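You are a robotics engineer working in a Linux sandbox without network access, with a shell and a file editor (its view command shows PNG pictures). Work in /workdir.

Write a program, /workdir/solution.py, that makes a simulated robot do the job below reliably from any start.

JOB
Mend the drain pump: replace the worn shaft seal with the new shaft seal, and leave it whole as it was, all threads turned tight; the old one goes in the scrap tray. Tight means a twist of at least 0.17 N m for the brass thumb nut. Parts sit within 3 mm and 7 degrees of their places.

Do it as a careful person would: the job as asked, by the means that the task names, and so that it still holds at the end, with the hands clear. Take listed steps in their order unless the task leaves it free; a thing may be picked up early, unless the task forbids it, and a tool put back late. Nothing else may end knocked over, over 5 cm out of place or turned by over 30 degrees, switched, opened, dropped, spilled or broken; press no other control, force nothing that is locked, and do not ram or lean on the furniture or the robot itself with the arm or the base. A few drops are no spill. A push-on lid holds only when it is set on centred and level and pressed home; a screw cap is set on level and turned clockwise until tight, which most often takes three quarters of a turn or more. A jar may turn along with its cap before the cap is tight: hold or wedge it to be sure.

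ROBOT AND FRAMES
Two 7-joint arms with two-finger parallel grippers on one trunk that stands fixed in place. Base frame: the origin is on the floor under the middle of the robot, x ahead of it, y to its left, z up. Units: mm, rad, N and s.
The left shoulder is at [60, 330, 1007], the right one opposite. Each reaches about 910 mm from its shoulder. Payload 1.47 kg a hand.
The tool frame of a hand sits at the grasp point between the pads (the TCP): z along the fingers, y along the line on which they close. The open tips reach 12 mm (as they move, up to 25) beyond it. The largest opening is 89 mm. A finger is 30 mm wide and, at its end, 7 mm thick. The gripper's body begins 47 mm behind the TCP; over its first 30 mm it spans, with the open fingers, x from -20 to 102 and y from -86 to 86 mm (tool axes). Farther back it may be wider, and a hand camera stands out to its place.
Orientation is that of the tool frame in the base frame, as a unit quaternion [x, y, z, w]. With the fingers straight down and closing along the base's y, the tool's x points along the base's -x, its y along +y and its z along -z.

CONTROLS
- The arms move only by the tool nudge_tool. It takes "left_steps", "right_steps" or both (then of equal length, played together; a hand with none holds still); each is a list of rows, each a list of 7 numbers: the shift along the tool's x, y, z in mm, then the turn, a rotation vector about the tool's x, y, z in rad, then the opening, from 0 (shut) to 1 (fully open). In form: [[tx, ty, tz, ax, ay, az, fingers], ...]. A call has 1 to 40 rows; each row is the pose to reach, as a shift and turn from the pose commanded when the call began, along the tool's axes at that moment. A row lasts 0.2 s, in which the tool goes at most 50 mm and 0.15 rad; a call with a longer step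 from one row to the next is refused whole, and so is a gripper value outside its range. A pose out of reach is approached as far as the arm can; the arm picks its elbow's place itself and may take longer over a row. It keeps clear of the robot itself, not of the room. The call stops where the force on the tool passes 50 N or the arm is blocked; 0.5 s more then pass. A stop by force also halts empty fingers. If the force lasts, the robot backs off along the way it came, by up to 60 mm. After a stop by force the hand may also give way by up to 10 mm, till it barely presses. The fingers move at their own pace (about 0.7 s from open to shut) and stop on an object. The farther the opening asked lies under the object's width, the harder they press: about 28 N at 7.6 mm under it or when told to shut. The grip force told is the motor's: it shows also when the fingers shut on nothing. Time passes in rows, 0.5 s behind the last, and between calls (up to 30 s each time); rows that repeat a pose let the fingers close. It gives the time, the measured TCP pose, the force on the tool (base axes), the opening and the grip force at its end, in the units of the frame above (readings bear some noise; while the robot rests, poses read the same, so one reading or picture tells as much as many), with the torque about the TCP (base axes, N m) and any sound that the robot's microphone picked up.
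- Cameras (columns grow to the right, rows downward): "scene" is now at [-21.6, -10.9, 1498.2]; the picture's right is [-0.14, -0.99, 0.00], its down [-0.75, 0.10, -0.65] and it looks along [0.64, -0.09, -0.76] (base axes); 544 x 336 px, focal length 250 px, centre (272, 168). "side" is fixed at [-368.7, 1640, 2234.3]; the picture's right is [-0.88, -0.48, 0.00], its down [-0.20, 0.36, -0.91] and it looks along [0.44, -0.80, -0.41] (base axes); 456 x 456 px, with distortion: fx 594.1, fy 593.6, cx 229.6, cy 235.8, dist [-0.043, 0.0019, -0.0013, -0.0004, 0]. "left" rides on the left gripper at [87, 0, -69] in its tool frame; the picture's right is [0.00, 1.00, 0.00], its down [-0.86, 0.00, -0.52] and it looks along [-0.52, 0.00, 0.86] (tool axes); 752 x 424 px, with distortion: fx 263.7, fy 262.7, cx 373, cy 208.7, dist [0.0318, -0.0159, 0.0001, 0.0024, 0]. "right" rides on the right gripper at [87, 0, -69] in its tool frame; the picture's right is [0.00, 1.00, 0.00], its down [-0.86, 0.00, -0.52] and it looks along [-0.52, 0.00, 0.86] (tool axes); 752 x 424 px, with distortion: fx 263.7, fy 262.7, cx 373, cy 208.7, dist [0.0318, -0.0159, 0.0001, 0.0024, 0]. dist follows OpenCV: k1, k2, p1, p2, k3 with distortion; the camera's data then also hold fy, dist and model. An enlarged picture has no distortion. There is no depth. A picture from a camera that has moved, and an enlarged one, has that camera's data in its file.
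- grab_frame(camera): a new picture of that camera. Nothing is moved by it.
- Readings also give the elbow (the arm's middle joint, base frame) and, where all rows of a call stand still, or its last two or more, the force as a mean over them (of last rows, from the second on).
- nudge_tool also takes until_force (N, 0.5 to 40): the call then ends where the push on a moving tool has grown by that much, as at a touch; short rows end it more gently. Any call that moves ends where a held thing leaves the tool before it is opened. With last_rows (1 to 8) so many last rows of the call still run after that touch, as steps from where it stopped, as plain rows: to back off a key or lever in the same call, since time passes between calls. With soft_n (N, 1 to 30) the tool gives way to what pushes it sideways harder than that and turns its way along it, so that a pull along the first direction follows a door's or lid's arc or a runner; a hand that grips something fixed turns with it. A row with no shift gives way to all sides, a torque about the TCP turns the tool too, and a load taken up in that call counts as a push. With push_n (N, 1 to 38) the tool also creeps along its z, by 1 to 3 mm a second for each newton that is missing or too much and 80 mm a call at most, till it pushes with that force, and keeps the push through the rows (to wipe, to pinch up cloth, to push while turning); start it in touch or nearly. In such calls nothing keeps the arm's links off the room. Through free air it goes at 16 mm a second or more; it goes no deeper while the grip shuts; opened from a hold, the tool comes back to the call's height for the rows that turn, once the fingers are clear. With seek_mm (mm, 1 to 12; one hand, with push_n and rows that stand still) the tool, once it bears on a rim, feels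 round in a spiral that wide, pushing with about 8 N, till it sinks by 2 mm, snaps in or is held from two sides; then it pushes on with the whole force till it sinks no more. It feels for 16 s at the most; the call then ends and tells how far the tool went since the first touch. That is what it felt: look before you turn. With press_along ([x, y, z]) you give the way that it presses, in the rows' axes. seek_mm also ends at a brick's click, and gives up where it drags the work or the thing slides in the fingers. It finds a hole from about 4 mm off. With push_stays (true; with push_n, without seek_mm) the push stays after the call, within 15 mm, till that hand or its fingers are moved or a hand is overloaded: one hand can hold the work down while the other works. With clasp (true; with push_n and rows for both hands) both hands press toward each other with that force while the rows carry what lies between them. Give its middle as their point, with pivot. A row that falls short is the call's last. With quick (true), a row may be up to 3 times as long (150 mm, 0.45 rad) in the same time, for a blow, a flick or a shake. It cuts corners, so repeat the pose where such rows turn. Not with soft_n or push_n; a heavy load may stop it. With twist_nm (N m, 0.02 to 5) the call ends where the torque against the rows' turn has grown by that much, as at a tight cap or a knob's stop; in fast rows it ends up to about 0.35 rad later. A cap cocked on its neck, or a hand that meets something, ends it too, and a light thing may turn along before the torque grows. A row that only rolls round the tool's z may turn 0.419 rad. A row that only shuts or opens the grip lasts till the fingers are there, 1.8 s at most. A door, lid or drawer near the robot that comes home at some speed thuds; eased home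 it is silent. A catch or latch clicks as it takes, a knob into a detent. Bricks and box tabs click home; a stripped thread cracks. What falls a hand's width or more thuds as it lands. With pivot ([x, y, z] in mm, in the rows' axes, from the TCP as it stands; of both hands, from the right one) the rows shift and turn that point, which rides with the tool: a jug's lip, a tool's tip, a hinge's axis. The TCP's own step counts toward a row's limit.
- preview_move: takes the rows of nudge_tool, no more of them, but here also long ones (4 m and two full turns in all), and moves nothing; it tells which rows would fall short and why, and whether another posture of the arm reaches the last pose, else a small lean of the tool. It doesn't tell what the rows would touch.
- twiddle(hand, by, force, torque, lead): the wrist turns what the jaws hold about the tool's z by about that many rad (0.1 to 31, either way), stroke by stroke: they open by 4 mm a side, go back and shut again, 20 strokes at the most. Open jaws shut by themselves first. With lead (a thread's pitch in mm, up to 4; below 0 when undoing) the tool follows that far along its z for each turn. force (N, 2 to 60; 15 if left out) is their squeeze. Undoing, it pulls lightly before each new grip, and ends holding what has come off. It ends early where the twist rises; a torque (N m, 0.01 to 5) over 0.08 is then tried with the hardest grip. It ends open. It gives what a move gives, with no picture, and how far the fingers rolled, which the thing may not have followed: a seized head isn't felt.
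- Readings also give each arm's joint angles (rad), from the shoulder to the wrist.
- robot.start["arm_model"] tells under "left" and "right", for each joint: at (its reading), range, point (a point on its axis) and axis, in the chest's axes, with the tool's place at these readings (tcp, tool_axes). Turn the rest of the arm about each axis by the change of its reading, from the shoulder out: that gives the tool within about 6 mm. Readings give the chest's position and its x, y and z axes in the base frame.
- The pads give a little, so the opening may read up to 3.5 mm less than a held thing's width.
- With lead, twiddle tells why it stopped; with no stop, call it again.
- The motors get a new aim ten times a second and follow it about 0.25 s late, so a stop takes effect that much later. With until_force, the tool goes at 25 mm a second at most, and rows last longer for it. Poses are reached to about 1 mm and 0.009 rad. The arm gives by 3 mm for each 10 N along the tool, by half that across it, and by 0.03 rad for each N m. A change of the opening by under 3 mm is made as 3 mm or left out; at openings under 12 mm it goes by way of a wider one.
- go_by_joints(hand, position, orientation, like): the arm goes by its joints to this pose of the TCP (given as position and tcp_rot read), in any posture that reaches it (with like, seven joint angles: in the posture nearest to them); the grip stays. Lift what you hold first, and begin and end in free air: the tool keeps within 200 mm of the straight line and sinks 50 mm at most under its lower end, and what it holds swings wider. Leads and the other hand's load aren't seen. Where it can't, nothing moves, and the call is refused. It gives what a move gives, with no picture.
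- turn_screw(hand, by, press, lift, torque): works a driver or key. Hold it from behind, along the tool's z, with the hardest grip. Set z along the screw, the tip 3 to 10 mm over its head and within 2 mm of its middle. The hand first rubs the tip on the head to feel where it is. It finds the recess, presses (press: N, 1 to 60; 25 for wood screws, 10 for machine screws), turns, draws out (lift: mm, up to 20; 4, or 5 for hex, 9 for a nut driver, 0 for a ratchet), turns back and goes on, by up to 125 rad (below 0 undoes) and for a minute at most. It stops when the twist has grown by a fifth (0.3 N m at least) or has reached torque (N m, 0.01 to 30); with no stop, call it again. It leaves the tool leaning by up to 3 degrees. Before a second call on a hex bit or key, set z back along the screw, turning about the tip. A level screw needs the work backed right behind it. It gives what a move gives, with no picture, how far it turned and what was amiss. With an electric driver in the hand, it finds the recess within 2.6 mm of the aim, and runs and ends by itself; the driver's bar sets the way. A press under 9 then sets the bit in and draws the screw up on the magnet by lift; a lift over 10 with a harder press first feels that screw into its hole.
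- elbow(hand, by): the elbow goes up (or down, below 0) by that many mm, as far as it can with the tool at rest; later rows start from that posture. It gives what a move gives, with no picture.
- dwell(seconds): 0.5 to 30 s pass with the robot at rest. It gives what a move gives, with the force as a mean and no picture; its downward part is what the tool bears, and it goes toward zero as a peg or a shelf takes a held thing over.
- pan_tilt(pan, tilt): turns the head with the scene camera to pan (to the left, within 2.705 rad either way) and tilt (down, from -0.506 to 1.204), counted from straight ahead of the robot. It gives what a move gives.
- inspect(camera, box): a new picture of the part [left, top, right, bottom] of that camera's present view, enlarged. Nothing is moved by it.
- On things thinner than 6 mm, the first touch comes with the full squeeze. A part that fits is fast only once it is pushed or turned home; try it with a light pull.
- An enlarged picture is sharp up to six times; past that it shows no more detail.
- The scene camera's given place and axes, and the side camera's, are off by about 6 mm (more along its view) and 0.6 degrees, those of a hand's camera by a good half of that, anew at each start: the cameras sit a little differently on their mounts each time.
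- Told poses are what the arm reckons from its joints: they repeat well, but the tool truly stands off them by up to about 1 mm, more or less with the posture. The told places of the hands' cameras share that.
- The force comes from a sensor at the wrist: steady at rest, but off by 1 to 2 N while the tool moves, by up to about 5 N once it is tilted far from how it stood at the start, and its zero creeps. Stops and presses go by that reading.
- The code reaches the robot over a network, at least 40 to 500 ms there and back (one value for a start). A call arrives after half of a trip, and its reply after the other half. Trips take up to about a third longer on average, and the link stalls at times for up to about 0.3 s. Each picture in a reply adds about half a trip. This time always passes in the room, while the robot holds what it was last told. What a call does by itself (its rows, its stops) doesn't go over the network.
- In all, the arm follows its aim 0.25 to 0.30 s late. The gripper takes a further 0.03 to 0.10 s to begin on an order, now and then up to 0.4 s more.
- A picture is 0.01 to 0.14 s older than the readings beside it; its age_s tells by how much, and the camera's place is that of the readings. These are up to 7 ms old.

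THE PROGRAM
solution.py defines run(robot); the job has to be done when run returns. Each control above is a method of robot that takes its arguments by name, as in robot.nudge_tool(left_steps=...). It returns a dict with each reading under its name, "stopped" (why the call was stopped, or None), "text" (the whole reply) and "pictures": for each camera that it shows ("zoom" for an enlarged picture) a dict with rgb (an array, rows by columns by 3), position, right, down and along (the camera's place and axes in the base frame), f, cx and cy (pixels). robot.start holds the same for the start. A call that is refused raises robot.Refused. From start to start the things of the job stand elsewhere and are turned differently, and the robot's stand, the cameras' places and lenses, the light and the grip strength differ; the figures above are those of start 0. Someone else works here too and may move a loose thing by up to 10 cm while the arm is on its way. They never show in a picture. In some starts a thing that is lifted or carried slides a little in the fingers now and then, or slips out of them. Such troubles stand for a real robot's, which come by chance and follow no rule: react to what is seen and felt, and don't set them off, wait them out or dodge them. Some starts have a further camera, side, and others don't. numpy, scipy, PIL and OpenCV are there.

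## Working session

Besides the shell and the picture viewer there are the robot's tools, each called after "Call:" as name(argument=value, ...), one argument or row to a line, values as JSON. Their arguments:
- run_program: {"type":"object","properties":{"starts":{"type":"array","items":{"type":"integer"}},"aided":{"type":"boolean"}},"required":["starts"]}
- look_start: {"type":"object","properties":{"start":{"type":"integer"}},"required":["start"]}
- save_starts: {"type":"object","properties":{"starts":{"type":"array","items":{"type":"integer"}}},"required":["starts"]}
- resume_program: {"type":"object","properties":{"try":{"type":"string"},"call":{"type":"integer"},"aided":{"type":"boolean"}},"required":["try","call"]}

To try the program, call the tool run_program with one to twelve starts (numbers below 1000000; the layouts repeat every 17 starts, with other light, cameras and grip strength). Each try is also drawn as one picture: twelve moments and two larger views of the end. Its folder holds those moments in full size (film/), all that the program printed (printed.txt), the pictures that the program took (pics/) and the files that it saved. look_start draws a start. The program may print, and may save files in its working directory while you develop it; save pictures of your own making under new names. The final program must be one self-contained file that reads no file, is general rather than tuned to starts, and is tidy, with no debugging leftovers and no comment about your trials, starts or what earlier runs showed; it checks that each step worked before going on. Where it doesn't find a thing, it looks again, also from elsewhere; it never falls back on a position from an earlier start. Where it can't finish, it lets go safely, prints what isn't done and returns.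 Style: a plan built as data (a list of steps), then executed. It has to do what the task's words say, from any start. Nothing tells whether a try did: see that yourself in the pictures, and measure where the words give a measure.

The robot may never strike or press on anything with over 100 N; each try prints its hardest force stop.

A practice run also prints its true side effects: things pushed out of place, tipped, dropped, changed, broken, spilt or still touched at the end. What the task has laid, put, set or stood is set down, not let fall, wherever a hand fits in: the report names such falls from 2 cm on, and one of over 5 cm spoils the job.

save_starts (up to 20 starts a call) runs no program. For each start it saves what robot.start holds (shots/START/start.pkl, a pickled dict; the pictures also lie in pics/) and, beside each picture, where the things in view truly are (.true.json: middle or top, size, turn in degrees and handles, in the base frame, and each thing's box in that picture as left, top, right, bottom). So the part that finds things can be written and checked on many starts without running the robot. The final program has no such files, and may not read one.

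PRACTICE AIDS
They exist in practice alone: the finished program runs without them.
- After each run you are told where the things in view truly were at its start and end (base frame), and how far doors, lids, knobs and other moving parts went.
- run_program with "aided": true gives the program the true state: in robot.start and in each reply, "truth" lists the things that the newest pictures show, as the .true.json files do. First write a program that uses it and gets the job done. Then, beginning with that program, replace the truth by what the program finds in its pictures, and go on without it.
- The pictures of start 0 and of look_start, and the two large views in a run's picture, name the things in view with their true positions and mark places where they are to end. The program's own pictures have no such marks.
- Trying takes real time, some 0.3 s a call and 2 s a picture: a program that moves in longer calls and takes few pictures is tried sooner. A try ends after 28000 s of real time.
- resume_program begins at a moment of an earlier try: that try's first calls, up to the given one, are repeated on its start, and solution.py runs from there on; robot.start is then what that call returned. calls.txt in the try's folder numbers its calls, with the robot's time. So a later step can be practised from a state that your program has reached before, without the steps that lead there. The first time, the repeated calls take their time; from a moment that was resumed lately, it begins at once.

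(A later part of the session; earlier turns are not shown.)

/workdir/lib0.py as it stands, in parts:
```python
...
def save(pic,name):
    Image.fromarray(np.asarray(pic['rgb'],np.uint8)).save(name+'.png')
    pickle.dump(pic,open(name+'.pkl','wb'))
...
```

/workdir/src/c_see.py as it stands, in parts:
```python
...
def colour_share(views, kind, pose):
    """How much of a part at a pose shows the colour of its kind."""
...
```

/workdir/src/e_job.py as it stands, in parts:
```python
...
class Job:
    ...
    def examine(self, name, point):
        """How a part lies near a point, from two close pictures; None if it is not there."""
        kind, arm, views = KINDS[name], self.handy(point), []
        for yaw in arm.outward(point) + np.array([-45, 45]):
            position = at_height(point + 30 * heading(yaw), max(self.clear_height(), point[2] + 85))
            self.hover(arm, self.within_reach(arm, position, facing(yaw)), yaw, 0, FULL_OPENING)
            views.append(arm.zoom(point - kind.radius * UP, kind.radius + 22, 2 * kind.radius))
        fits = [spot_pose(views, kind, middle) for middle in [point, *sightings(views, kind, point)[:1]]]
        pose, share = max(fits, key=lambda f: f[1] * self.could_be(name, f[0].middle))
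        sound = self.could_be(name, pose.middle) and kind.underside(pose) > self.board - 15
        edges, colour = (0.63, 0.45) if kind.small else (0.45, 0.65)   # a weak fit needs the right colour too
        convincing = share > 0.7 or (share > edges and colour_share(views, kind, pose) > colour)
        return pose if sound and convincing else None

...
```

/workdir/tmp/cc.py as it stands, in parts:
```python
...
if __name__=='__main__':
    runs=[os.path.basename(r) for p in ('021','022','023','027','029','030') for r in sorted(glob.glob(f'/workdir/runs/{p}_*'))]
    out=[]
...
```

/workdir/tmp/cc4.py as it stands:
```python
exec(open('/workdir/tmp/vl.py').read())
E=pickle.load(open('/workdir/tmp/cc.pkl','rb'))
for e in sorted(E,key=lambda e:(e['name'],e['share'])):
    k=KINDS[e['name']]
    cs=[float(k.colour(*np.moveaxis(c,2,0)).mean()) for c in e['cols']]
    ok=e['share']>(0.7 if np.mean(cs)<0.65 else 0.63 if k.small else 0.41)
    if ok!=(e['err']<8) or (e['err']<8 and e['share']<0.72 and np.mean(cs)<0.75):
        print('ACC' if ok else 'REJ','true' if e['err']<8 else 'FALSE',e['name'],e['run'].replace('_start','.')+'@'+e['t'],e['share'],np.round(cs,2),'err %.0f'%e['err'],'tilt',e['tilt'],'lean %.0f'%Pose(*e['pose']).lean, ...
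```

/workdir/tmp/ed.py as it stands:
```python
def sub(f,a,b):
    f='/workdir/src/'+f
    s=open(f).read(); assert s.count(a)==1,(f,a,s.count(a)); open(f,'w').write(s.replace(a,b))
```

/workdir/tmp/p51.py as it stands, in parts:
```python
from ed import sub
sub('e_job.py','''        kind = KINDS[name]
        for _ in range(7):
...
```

```bash
cd /workdir/tmp && cat > p53.py <<'EOF'
from ed import sub
sub('e_job.py','''        edges, colour = (0.63, 0.45) if kind.small else (0.45, 0.65)   # a weak fit needs the right colour too
        convincing = share > 0.7 or (share > edges and colour_share(views, kind, pose) > colour)
''','''        least = 0.63 if kind.small else 0.45   # the weaker the fit, the more its colour has to be right
        convincing = share > 0.7 or (share > least and share + colour_share(views, kind, pose) > 1.08)
''')
EOF
python3 p53.py && cd .. && sed -i "s/('021','022','023','027','029','030')/('021','022','023','027','029','030','031','032','033','034')/" tmp/cc.py && python3 tmp/cc.py && sed -i 's/    ok=.*/    ok=e["share"]>0.7 or (e["share"]>(0.63 if k.small else 0.45) and e["share"]+np.mean(cs)>1.08)/; s/if ok!=(e\[.err.\]<8) or .*/if ok!=(e["err"]<8):/' tmp/cc4.py && python3 tmp/cc4.py
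```

```text
655
REJ true back plate 030.8@1108.6 0.43 [0.86 0.9 ] err 1 tilt 180.0 lean 176 was False
REJ true back plate 030.8@1145.8 0.43 [0.86 0.96] err 1 tilt 180.0 lean 175 was False
REJ true back plate 030.16@1625.7 0.45 [0.88 1.  ] err 1 tilt 180.0 lean 179 was False
REJ true back plate 034.8@1421.9 0.57 [0.64 0.38] err 1 tilt 61.0 lean 61 was False
REJ true cover 030.8@432.5 0.43 [0.97 1.  ] err 4 tilt 58.0 lean 58 was False
REJ true cover 030.8@449.8 0.43 [0.91 1.  ] err 4 tilt 58.0 lean 59 was False
REJ true impeller 030.14@1558.7 0.42 [0.98 0.85] err 1 tilt 100.0 lean 101 was False
REJ true impeller 030.16@1109.2 0.44 [0.92 0.8 ] err 4 tilt 100.0 lean 123 was False
ACC FALSE impeller 032.14@1409.8 0.52 [0.92 0.89] err 10 tilt 92.0 lean 93 was True
REJ true left nut 022.3@865.5 0.54 [0.72 1.  ] err 2 tilt 0.0 lean 5 was False
REJ true left nut 022.3@913.8 0.56 [0.5  0.93] err 1 tilt 0.0 lean 4 was False
REJ true left nut 022.3@779.9 0.57 [0.55 0.94] err 1 tilt 0.0 lean 4 was False
REJ true left nut 022.3@668.2 0.58 [0.53 0.93] err 1 tilt 0.0 lean 5 was False
REJ true left nut 022.3@731.5 0.6 [1. 1.] err 1 tilt 0.0 lean 5 was False
REJ true left nut 022.3@581.4 0.61 [0.46 0.94] err 1 tilt 0.0 lean 3 was False
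REJ true left nut 022.3@638.2 0.61 [0.99 1.  ] err 3 tilt 0.0 lean 18 was False
REJ true left nut 022.12@1997.0 0.63 [0.94 1.  ] err 2 tilt 0.0 lean 7 was False
REJ true left nut 022.3@491.0 0.63 [0.96 1.  ] err 2 tilt 0.0 lean 14 was False
REJ true left nut 022.3@888.9 0.63 [1. 1.] err 3 tilt 0.0 lean 16 was False
REJ true new seal 027.15@53.5 0.61 [0.47 1.  ] err 4 tilt 0.0 lean 164 was True
REJ true worn seal 032.4@1424.6 0.54 [0.4  0.29] err 2 tilt 0.0 lean 178 was False
REJ true worn seal 032.4@1599.6 0.62 [0.43 0.5 ] err 6 tilt 0.0 lean 176 was False
REJ true worn seal 034.14@1669.1 0.64 [0.3 0.3] err 1 tilt 0.0 lean 178 was False
REJ true worn seal 032.4@1652.2 0.65 [0.32 0.  ] err 4 tilt 0.0 lean 12 was False
REJ true worn seal 034.14@1853.8 0.66 [0.32 0.34] err 2 tilt 0.0 lean 179 was False
REJ true worn seal 034.4@1450.5 0.7 [0.35 0.3 ] err 2 tilt 0.0 lean 178 was False
```

```bash
cd /workdir && cat build.sh && ./build.sh dev && python3 tmp/mock.py 0 2>&1 | tail -30
```

```text
#!/bin/bash
# ./build.sh [dev]
cd /workdir; cat src/a_head.py src/b_kit.py src/c_see.py src/d_arm.py src/e_job.py src/f_work.py > solution.py
[ "$1" = dev ] && cat src/z_dev.py >> solution.py
python3 -m py_compile solution.py; wc -l solution.py
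1741 solution.py
The left nut stands up to a twist of 0.30 N m.
The right nut stands up to a twist of 0.30 N m.
The far nut stands up to a twist of 0.30 N m.
The pump is mended.
0 sim 1458 s nudges 781 calls 893 cpu 2 off: {} worn-tray [-0. -0.  4.]
```

```bash
cd /workdir && ./build.sh && cp solution.py tmp/clean_v2.py && rm -rf tmp/src_v2 && cp -r src tmp/src_v2 && awk 'length>120{print FILENAME": "FNR": "length}' solution.py; grep -n -i -E "debug|truth|start [0-9]|trial|TODO|XXX|open\(|imwrite|np\.save|pickle|earlier|run 0" solution.py; python3 -m pyflakes solution.py 2>&1 | head; grep -n "print(" solution.py
```

```text
1682 solution.py
python3.13: No module named pyflakes
1608:        print(f"The {name} stands up to a twist of {twists[0]:.2f} N m.")
1661:        print(f"{describe((action, *arguments))}: {trouble}")
1680:            print("Not done: " + "; ".join(describe(left_over) for left_over in PLAN[number:]))
1682:    print("The pump is mended.")
```

Call:
run_program(
  starts=[46,47,48,49,50,51,52,53,54,55,56,57],
  aided=false,
)

```text
start 46: the program ran to its end; ended at 1726 s after 973 calls; force stops 0; side effects: none; picture: runs/035_start46/film.png
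truly, at the start (base frame, mm): new shaft seal middle [545.0, -184.0, 748.0], turned 42.0 degrees; back plate middle [665.0, 30.0, 798.0], turned -90.0 degrees; pump cover middle [661.0, 30.0, 824.0], turned -90.0 degrees; brass thumb nut middle [720.0, 30.0, 840.0], turned -90.0 degrees; brass thumb nut middle [642.0, 80.0, 840.0], turned -90.0 degrees; brass thumb nut middle [642.0, -20.0, 840.0], turned -90.0 degrees; scrap tray top [710.0, -215.0, 744.0], turned -90.0 degrees; scrap tray middle [710.0, -215.0, 752.0], turned -90.0 degrees; pump kit board middle [620.0, 30.0, 735.0], turned -90.0 degrees; pump motor middle [665.0, 30.0, 792.0], turned -90.0 degrees
truly, at the end (base frame, mm): back plate middle [665.0, 31.0, 798.0], turned -90.0 degrees; impeller middle [665.0, 31.0, 818.0], turned -90.0 degrees; pump cover middle [661.0, 31.0, 824.0], turned -90.0 degrees; impeller cap middle [665.0, 31.0, 835.0], turned -91.0 degrees; brass thumb nut middle [720.0, 31.0, 840.0], turned -86.0 degrees; brass thumb nut middle [642.0, 81.0, 840.0], turned -22.0 degrees; brass thumb nut middle [641.0, -19.0, 840.0], turned -10.0 degrees; worn shaft seal middle [711.0, -216.0, 752.0], turned -130.0 degrees; scrap tray top [711.0, -215.0, 744.0], turned -90.0 degrees; scrap tray middle [711.0, -215.0, 752.0], turned -90.0 degrees
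The left nut stands up to a twist of 0.32 N m.
The right nut stands up to a twist of 0.28 N m.
The far nut stands up to a twist of 0.32 N m.
The pump is mended.

start 47: the program ran to its end; ended at 1494 s after 1031 calls; force stops 0; side effects: none; picture: runs/035_start47/film.png
truly, at the start (base frame, mm): new shaft seal middle [728.0, 6.0, 748.0], turned -95.0 degrees; back plate middle [715.0, 130.0, 798.0], turned -90.0 degrees; pump cover middle [711.0, 130.0, 824.0], turned -90.0 degrees; brass thumb nut middle [770.0, 130.0, 840.0], turned -90.0 degrees; brass thumb nut middle [692.0, 180.0, 840.0], turned -90.0 degrees; brass thumb nut middle [692.0, 80.0, 840.0], turned -90.0 degrees; scrap tray top [625.0, -92.0, 744.0], turned -96.0 degrees; pump kit board middle [670.0, 130.0, 735.0], turned -90.0 degrees; pump motor middle [715.0, 130.0, 792.0], turned -90.0 degrees; scrap tray middle [625.0, -92.0, 752.0], turned -96.0 degrees
truly, at the end (base frame, mm): back plate middle [716.0, 130.0, 798.0], turned -89.0 degrees; impeller middle [716.0, 131.0, 818.0], turned -90.0 degrees; pump cover middle [711.0, 131.0, 824.0], turned -89.0 degrees; impeller cap middle [716.0, 131.0, 835.0], turned -89.0 degrees; brass thumb nut middle [771.0, 132.0, 840.0], turned -19.0 degrees; brass thumb nut middle [692.0, 180.0, 840.0], turned -16.0 degrees; brass thumb nut middle [693.0, 81.0, 840.0], turned -2.0 degrees; worn shaft seal middle [628.0, -92.0, 752.0], turned -132.0 degrees; scrap tray top [626.0, -92.0, 744.0], turned -96.0 degrees
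The left nut stands up to a twist of 0.31 N m.
The right nut stands up to a twist of 0.34 N m.
The far nut stands up to a twist of 0.32 N m.
The pump is mended.

start 48: the program ran to its end; ended at 1638 s after 893 calls; force stops 0; side effects: none; picture: runs/035_start48/film.png
truly, at the start (base frame, mm): new shaft seal middle [487.0, 159.0, 748.0], turned -143.0 degrees; back plate middle [615.0, 180.0, 798.0], turned -90.0 degrees; pump cover middle [611.0, 180.0, 824.0], turned -90.0 degrees; impeller cap middle [615.0, 180.0, 835.0], turned -90.0 degrees; brass thumb nut middle [670.0, 180.0, 840.0], turned -90.0 degrees; brass thumb nut middle [592.0, 230.0, 840.0], turned -90.0 degrees; brass thumb nut middle [592.0, 130.0, 840.0], turned -90.0 degrees; scrap tray top [499.0, -89.0, 744.0], turned 27.0 degrees; scrap tray middle [499.0, -89.0, 752.0], turned 27.0 degrees; pump kit board middle [570.0, 180.0, 735.0], turned -90.0 degrees; pump motor middle [615.0, 180.0, 792.0], turned -90.0 degrees
truly, at the end (base frame, mm): new shaft seal middle [616.0, 179.0, 796.0], turned -69.0 degrees; back plate middle [616.0, 179.0, 798.0], turned -90.0 degrees; impeller middle [616.0, 179.0, 818.0], turned -90.0 degrees; pump cover middle [612.0, 179.0, 824.0], turned -90.0 degrees; impeller cap middle [616.0, 179.0, 835.0], turned -90.0 degrees; brass thumb nut middle [671.0, 179.0, 840.0], turned -7.0 degrees; brass thumb nut middle [593.0, 229.0, 840.0], turned -14.0 degrees; brass thumb nut middle [593.0, 129.0, 840.0], turned -2.0 degrees; worn shaft seal middle [502.0, -89.0, 752.0], turned -90.0 degrees; scrap tray top [500.0, -89.0, 744.0], turned 27.0 degrees; pump kit board middle [571.0, 180.0, 735.0], turned -90.0 degrees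; pump motor middle [616.0, 179.0, 792.0], turned -90.0 degrees; scrap tray middle [500.0, -89.0, 752.0], turned 27.0 degrees
The left nut stands up to a twist of 0.28 N m.
The right nut stands up to a twist of 0.28 N m.
The far nut stands up to a twist of 0.28 N m.
The pump is mended.

start 49: the program ran to its end; ended at 1715 s after 1196 calls; force stops 0; side effects: none; picture: runs/035_start49/film.png
truly, at the start (base frame, mm): new shaft seal middle [599.0, -188.0, 748.0], turned 72.0 degrees; back plate middle [715.0, 80.0, 798.0], turned -90.0 degrees; pump cover middle [711.0, 80.0, 824.0], turned -90.0 degrees; brass thumb nut middle [770.0, 80.0, 840.0], turned -90.0 degrees; brass thumb nut middle [692.0, 130.0, 840.0], turned -90.0 degrees; brass thumb nut middle [692.0, 30.0, 840.0], turned -90.0 degrees; scrap tray top [704.0, -113.0, 744.0], turned 83.0 degrees; scrap tray middle [704.0, -113.0, 752.0], turned 83.0 degrees; pump kit board middle [670.0, 80.0, 735.0], turned -90.0 degrees; pump motor middle [715.0, 80.0, 792.0], turned -90.0 degrees
truly, at the end (base frame, mm): back plate middle [717.0, 80.0, 798.0], turned -90.0 degrees; impeller middle [716.0, 80.0, 818.0], turned -90.0 degrees; pump cover middle [712.0, 80.0, 824.0], turned -90.0 degrees; impeller cap middle [716.0, 80.0, 835.0], turned -90.0 degrees; brass thumb nut middle [771.0, 81.0, 840.0], turned 62.0 degrees; brass thumb nut middle [693.0, 130.0, 840.0], turned -29.0 degrees; brass thumb nut middle [693.0, 30.0, 840.0], turned 9.0 degrees; worn shaft seal middle [705.0, -114.0, 752.0], turned 130.0 degrees; scrap tray top [705.0, -113.0, 744.0], turned 83.0 degrees
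take off worn seal: the worn seal is not between the jaws
The left nut stands up to a twist of 0.28 N m.
The right nut stands up to a twist of 0.30 N m.
The far nut stands up to a twist of 0.26 N m.
The pump is mended.

start 50: the program ran to its end; ended at 1571 s after 967 calls; force stops 0; side effects: none; picture: runs/035_start50/film.png
truly, at the start (base frame, mm): new shaft seal middle [497.0, -136.0, 748.0], turned -12.0 degrees; back plate middle [665.0, 80.0, 798.0], turned -90.0 degrees; pump cover middle [661.0, 80.0, 824.0], turned -90.0 degrees; brass thumb nut middle [720.0, 80.0, 840.0], turned -90.0 degrees; brass thumb nut middle [642.0, 130.0, 840.0], turned -90.0 degrees; brass thumb nut middle [642.0, 30.0, 840.0], turned -90.0 degrees; scrap tray top [636.0, -118.0, 744.0], turned -145.0 degrees; scrap tray middle [636.0, -118.0, 752.0], turned -145.0 degrees; pump kit board middle [620.0, 80.0, 735.0], turned -90.0 degrees; pump motor middle [665.0, 80.0, 792.0], turned -90.0 degrees
truly, at the end (base frame, mm): new shaft seal middle [667.0, 80.0, 796.0], turned -12.0 degrees; back plate middle [667.0, 80.0, 798.0], turned -90.0 degrees; impeller middle [667.0, 80.0, 818.0], turned -90.0 degrees; pump cover middle [663.0, 80.0, 824.0], turned -90.0 degrees; impeller cap middle [667.0, 81.0, 836.0], turned -90.0 degrees; brass thumb nut middle [722.0, 80.0, 840.0], turned -77.0 degrees; brass thumb nut middle [643.0, 130.0, 840.0], turned -16.0 degrees; brass thumb nut middle [644.0, 30.0, 840.0], turned -5.0 degrees; worn shaft seal middle [637.0, -117.0, 752.0], turned -136.0 degrees; scrap tray top [637.0, -118.0, 744.0], turned -145.0 degrees; scrap tray middle [637.0, -118.0, 752.0], turned -145.0 degrees
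The left nut stands up to a twist of 0.31 N m.
The right nut stands up to a twist of 0.32 N m.
The far nut stands up to a twist of 0.31 N m.
The pump is mended.

start 51: the program ran to its end; ended at 1433 s after 972 calls; force stops 0; side effects: none; picture: runs/035_start51/film.png
truly, at the start (base frame, mm): new shaft seal middle [709.0, -82.0, 748.0], turned -113.0 degrees; back plate middle [665.0, 30.0, 798.0], turned -90.0 degrees; pump cover middle [661.0, 30.0, 824.0], turned -90.0 degrees; brass thumb nut middle [720.0, 30.0, 840.0], turned -90.0 degrees; brass thumb nut middle [642.0, 80.0, 840.0], turned -90.0 degrees; brass thumb nut middle [642.0, -20.0, 840.0], turned -90.0 degrees; scrap tray top [519.0, -139.0, 744.0], turned -40.0 degrees; scrap tray middle [519.0, -139.0, 752.0], turned -40.0 degrees; pump kit board middle [620.0, 30.0, 735.0], turned -90.0 degrees; pump motor middle [665.0, 30.0, 792.0], turned -90.0 degrees
truly, at the end (base frame, mm): new shaft seal middle [666.0, 31.0, 796.0], turned 23.0 degrees; back plate middle [667.0, 31.0, 798.0], turned -90.0 degrees; impeller middle [666.0, 31.0, 818.0], turned -90.0 degrees; pump cover middle [662.0, 31.0, 824.0], turned -90.0 degrees; impeller cap middle [666.0, 31.0, 835.0], turned -89.0 degrees; brass thumb nut middle [721.0, 31.0, 840.0], turned -88.0 degrees; brass thumb nut middle [643.0, 81.0, 840.0], turned -7.0 degrees; brass thumb nut middle [643.0, -19.0, 840.0], turned -3.0 degrees; worn shaft seal middle [520.0, -138.0, 752.0], turned -105.0 degrees; scrap tray top [520.0, -139.0, 744.0], turned -40.0 degrees; scrap tray middle [520.0, -139.0, 752.0], turned -40.0 degrees
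The left nut stands up to a twist of 0.38 N m.
The right nut stands up to a twist of 0.27 N m.
The far nut stands up to a twist of 0.28 N m.
The pump is mended.

start 52: the program ran to its end; ended at 1585 s after 1065 calls; force stops 0; side effects: none; picture: runs/035_start52/film.png
truly, at the start (base frame, mm): new shaft seal middle [612.0, 18.0, 748.0], turned 170.0 degrees; back plate middle [715.0, 130.0, 798.0], turned -90.0 degrees; pump cover middle [711.0, 130.0, 824.0], turned -90.0 degrees; brass thumb nut middle [770.0, 130.0, 840.0], turned -90.0 degrees; brass thumb nut middle [692.0, 180.0, 840.0], turned -90.0 degrees; brass thumb nut middle [692.0, 80.0, 840.0], turned -90.0 degrees; scrap tray top [760.0, -115.0, 744.0], turned -90.0 degrees; pump kit board middle [670.0, 130.0, 735.0], turned -90.0 degrees; pump motor middle [715.0, 130.0, 792.0], turned -90.0 degrees; scrap tray middle [760.0, -115.0, 752.0], turned -90.0 degrees
truly, at the end (base frame, mm): back plate middle [716.0, 130.0, 798.0], turned -90.0 degrees; impeller middle [715.0, 131.0, 818.0], turned -90.0 degrees; pump cover middle [711.0, 131.0, 824.0], turned -90.0 degrees; impeller cap middle [715.0, 131.0, 835.0], turned -105.0 degrees; brass thumb nut middle [770.0, 131.0, 840.0], turned -40.0 degrees; brass thumb nut middle [692.0, 180.0, 840.0], turned -26.0 degrees; brass thumb nut middle [692.0, 81.0, 840.0], turned -6.0 degrees; worn shaft seal middle [761.0, -115.0, 752.0], turned -106.0 degrees; scrap tray top [761.0, -115.0, 744.0], turned -90.0 degrees
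put on cover: the cover slipped out of the fingers
The left nut stands up to a twist of 0.30 N m.
The right nut stands up to a twist of 0.27 N m.
The far nut stands up to a twist of 0.27 N m.
The pump is mended.

start 53: the program ran to its end; ended at 1855 s after 1230 calls; force stops 0; side effects: none; picture: runs/035_start53/film.png
truly, at the start (base frame, mm): new shaft seal middle [577.0, -270.0, 748.0], turned -101.0 degrees; back plate middle [665.0, -20.0, 798.0], turned -90.0 degrees; pump cover middle [660.0, -20.0, 824.0], turned -90.0 degrees; brass thumb nut middle [720.0, -20.0, 840.0], turned -90.0 degrees; brass thumb nut middle [642.0, 30.0, 840.0], turned -90.0 degrees; brass thumb nut middle [642.0, -70.0, 840.0], turned -90.0 degrees; scrap tray top [710.0, -265.0, 744.0], turned -90.0 degrees; pump kit board middle [620.0, -20.0, 735.0], turned -90.0 degrees; pump motor middle [665.0, -20.0, 792.0], turned -90.0 degrees; scrap tray middle [710.0, -265.0, 752.0], turned -90.0 degrees
truly, at the end (base frame, mm): new shaft seal middle [670.0, -18.0, 796.0], turned -74.0 degrees; back plate middle [670.0, -18.0, 798.0], turned -90.0 degrees; impeller middle [670.0, -18.0, 818.0], turned -89.0 degrees; pump cover middle [666.0, -18.0, 824.0], turned -89.0 degrees; impeller cap middle [670.0, -18.0, 835.0], turned -90.0 degrees; brass thumb nut middle [725.0, -18.0, 840.0], turned 0.0 degrees; brass thumb nut middle [646.0, 31.0, 840.0], turned 0.0 degrees; brass thumb nut middle [648.0, -68.0, 840.0], turned -96.0 degrees; worn shaft seal middle [711.0, -265.0, 752.0], turned -149.0 degrees; scrap tray top [711.0, -264.0, 744.0], turned -90.0 degrees; scrap tray middle [711.0, -264.0, 752.0], turned -90.0 degrees
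take off impeller: the impeller does not come off
take off impeller: the impeller does not come off
take off impeller: the impeller does not come off
The left nut stands up to a twist of 0.31 N m.
The right nut stands up to a twist of 0.33 N m.
The far nut stands up to a twist of 0.28 N m.
The pump is mended.

start 54: the program ran to its end; ended at 1406 s after 879 calls; force stops 0; side effects: none; picture: runs/035_start54/film.png
truly, at the start (base frame, mm): new shaft seal middle [471.0, 67.0, 748.0], turned 169.0 degrees; back plate middle [615.0, 180.0, 798.0], turned -90.0 degrees; pump cover middle [611.0, 180.0, 824.0], turned -90.0 degrees; brass thumb nut middle [670.0, 180.0, 840.0], turned -90.0 degrees; brass thumb nut middle [592.0, 230.0, 840.0], turned -90.0 degrees; brass thumb nut middle [592.0, 130.0, 840.0], turned -90.0 degrees; scrap tray top [597.0, -23.0, 744.0], turned 10.0 degrees; pump motor middle [615.0, 180.0, 792.0], turned -90.0 degrees; pump kit board middle [570.0, 180.0, 735.0], turned -90.0 degrees; scrap tray middle [597.0, -23.0, 752.0], turned 10.0 degrees
truly, at the end (base frame, mm): new shaft seal middle [615.0, 181.0, 796.0], turned -176.0 degrees; back plate middle [615.0, 180.0, 798.0], turned -90.0 degrees; impeller middle [615.0, 181.0, 818.0], turned -90.0 degrees; pump cover middle [611.0, 181.0, 824.0], turned -90.0 degrees; impeller cap middle [615.0, 181.0, 835.0], turned -90.0 degrees; brass thumb nut middle [670.0, 181.0, 840.0], turned -8.0 degrees; brass thumb nut middle [592.0, 230.0, 840.0], turned -13.0 degrees; brass thumb nut middle [592.0, 131.0, 840.0], turned -16.0 degrees; worn shaft seal middle [599.0, -22.0, 752.0], turned -150.0 degrees; scrap tray top [597.0, -21.0, 744.0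], turned 10.0 degrees; pump motor middle [615.0, 181.0, 792.0], turned -90.0 degrees; pump kit board middle [570.0, 180.0, 735.0], turned -90.0 degrees
The left nut stands up to a twist of 0.33 N m.
The right nut stands up to a twist of 0.29 N m.
The far nut stands up to a twist of 0.30 N m.
The pump is mended.

start 55: the program ran to its end; ended at 1525 s after 956 calls; force stops 0; side effects: none; picture: runs/035_start55/film.png
truly, at the start (base frame, mm): new shaft seal middle [456.0, -100.0, 748.0], turned -143.0 degrees; back plate middle [615.0, 130.0, 798.0], turned -90.0 degrees; pump cover middle [611.0, 130.0, 824.0], turned -90.0 degrees; brass thumb nut middle [670.0, 130.0, 840.0], turned -90.0 degrees; brass thumb nut middle [592.0, 180.0, 840.0], turned -90.0 degrees; brass thumb nut middle [592.0, 80.0, 840.0], turned -90.0 degrees; scrap tray top [591.0, -61.0, 744.0], turned 125.0 degrees; pump kit board middle [570.0, 130.0, 735.0], turned -90.0 degrees; scrap tray middle [591.0, -61.0, 752.0], turned 125.0 degrees; pump motor middle [615.0, 130.0, 792.0], turned -90.0 degrees
truly, at the end (base frame, mm): back plate middle [617.0, 128.0, 798.0], turned -90.0 degrees; impeller middle [617.0, 129.0, 818.0], turned -90.0 degrees; pump cover middle [613.0, 129.0, 824.0], turned -90.0 degrees; impeller cap middle [616.0, 129.0, 836.0], turned -90.0 degrees; brass thumb nut middle [671.0, 129.0, 840.0], turned 5.0 degrees; brass thumb nut middle [593.0, 179.0, 840.0], turned -25.0 degrees; brass thumb nut middle [593.0, 79.0, 840.0], turned 6.0 degrees; worn shaft seal middle [593.0, -62.0, 752.0], turned -73.0 degrees; scrap tray top [592.0, -62.0, 744.0], turned 125.0 degrees; pump kit board middle [571.0, 129.0, 735.0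], turned -90.0 degrees; pump motor middle [616.0, 129.0, 792.0], turned -90.0 degrees
The left nut stands up to a twist of 0.27 N m.
The right nut stands up to a twist of 0.31 N m.
The far nut stands up to a twist of 0.33 N m.
The pump is mended.

start 56: the program ran to its end; ended at 1517 s after 921 calls; force stops 0; side effects: none; picture: runs/035_start56/film.png
truly, at the start (base frame, mm): new shaft seal middle [475.0, -71.0, 748.0], turned -133.0 degrees; back plate middle [665.0, 130.0, 798.0], turned -90.0 degrees; pump cover middle [661.0, 130.0, 824.0], turned -90.0 degrees; brass thumb nut middle [720.0, 130.0, 840.0], turned -90.0 degrees; brass thumb nut middle [642.0, 180.0, 840.0], turned -90.0 degrees; brass thumb nut middle [642.0, 80.0, 840.0], turned -90.0 degrees; scrap tray top [646.0, -65.0, 744.0], turned -74.0 degrees; scrap tray middle [646.0, -65.0, 752.0], turned -74.0 degrees; pump kit board middle [620.0, 130.0, 735.0], turned -90.0 degrees; pump motor middle [665.0, 130.0, 792.0], turned -90.0 degrees
truly, at the end (base frame, mm): back plate middle [666.0, 130.0, 798.0], turned -90.0 degrees; impeller middle [666.0, 130.0, 818.0], turned -90.0 degrees; pump cover middle [661.0, 130.0, 824.0], turned -90.0 degrees; impeller cap middle [666.0, 130.0, 835.0], turned -116.0 degrees; brass thumb nut middle [721.0, 130.0, 840.0], turned 3.0 degrees; brass thumb nut middle [643.0, 180.0, 840.0], turned -31.0 degrees; brass thumb nut middle [642.0, 81.0, 840.0], turned 0.0 degrees; worn shaft seal middle [648.0, -65.0, 752.0], turned -100.0 degrees; scrap tray top [647.0, -65.0, 744.0], turned -74.0 degrees; pump kit board middle [621.0, 130.0, 735.0], turned -90.0 degrees; pump motor middle [666.0, 130.0, 792.0],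 turned -90.0 degrees
The left nut stands up to a twist of 0.29 N m.
The right nut stands up to a twist of 0.32 N m.
The far nut stands up to a twist of 0.31 N m.
The pump is mended.

start 57: the program ran to its end; ended at 1569 s after 921 calls; force stops 0; side effects: none; picture: runs/035_start57/film.png
truly, at the start (base frame, mm): new shaft seal middle [430.0, -271.0, 748.0], turned -57.0 degrees; back plate middle [615.0, -20.0, 798.0], turned -90.0 degrees; pump cover middle [610.0, -20.0, 824.0], turned -90.0 degrees; brass thumb nut middle [670.0, -20.0, 840.0], turned -90.0 degrees; brass thumb nut middle [592.0, 30.0, 840.0], turned -90.0 degrees; brass thumb nut middle [592.0, -70.0, 840.0], turned -90.0 degrees; scrap tray top [555.0, -178.0, 744.0], turned -90.0 degrees; scrap tray middle [555.0, -178.0, 752.0], turned -90.0 degrees
truly, at the end (base frame, mm): new shaft seal middle [616.0, -20.0, 796.0], turned -30.0 degrees; back plate middle [616.0, -21.0, 798.0], turned -90.0 degrees; impeller middle [616.0, -20.0, 818.0], turned -90.0 degrees; pump cover middle [612.0, -21.0, 824.0], turned -90.0 degrees; impeller cap middle [616.0, -20.0, 835.0], turned -90.0 degrees; brass thumb nut middle [671.0, -21.0, 840.0], turned 2.0 degrees; brass thumb nut middle [593.0, 30.0, 840.0], turned -24.0 degrees; brass thumb nut middle [593.0, -70.0, 840.0], turned -8.0 degrees; worn shaft seal middle [556.0, -177.0, 752.0], turned -97.0 degrees; scrap tray top [556.0, -178.0, 744.0], turned -90.0 degrees; scrap tray middle [556.0, -178.0, 752.0], turned -90.0 degrees
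The left nut stands up to a twist of 0.29 N m.
The right nut stands up to a twist of 0.28 N m.
The far nut stands up to a twist of 0.29 N m.
The pump is mended.
```

```bash
cd /workdir && cmp solution.py tmp/clean_v2.py && echo same && ls runs/035_start46 runs/035_start46/film && for s in 49 52 53; do echo == $s; cat runs/035_start$s/printed.txt; done
```

```text
same
runs/035_start46:
calls.txt
film
film.png
pics
printed.txt
solution.py

runs/035_start46/film:
00_0s.png
01_52s.png
02_104s.png
03_159s.png
04_258s.png
05_405s.png
06_620s.png
07_807s.png
08_993s.png
09_1160s.png
10_1427s.png
11_1726s.png
== 49
take off worn seal: the worn seal is not between the jaws
The left nut stands up to a twist of 0.28 N m.
The right nut stands up to a twist of 0.30 N m.
The far nut stands up to a twist of 0.26 N m.
The pump is mended.
== 52
put on cover: the cover slipped out of the fingers
The left nut stands up to a twist of 0.30 N m.
The right nut stands up to a twist of 0.27 N m.
The far nut stands up to a twist of 0.27 N m.
The pump is mended.
== 53
take off impeller: the impeller does not come off
take off impeller: the impeller does not come off
take off impeller: the impeller does not come off
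The left nut stands up to a twist of 0.31 N m.
The right nut stands up to a twist of 0.33 N m.
The far nut stands up to a twist of 0.28 N m.
The pump is mended.
```

View /workdir/runs/035_start53/film.png

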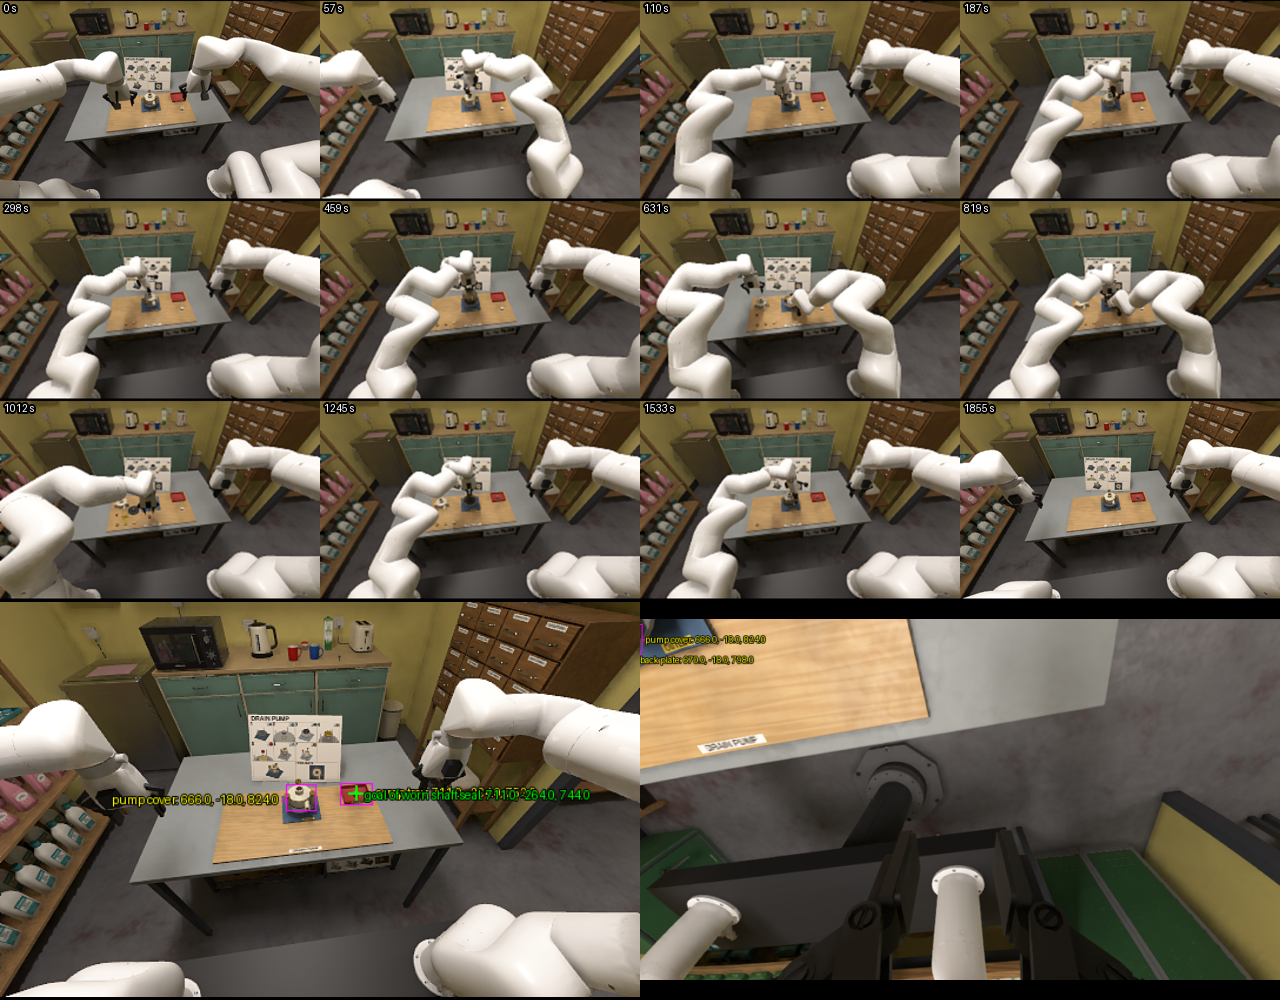

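```bash
cd /workdir && python3 - <<'E'
from PIL import Image, ImageDraw
tiles=[]
for s in range(46,58):
    im=Image.open(f'runs/035_start{s}/film.png').convert('RGB')
    t=im.crop((120,700,520,900)).resize((640,320),Image.LANCZOS)
    ImageDraw.Draw(t).text((4,4),str(s),fill=(255,255,0))
    tiles.append(t)
M=Image.new('RGB',(640*3,320*4))
for i,t in enumerate(tiles): M.paste(t,((i%3)*640,(i//3)*320))
M.save('tmp/ends035.png')
E
```

```text
(no output)
```

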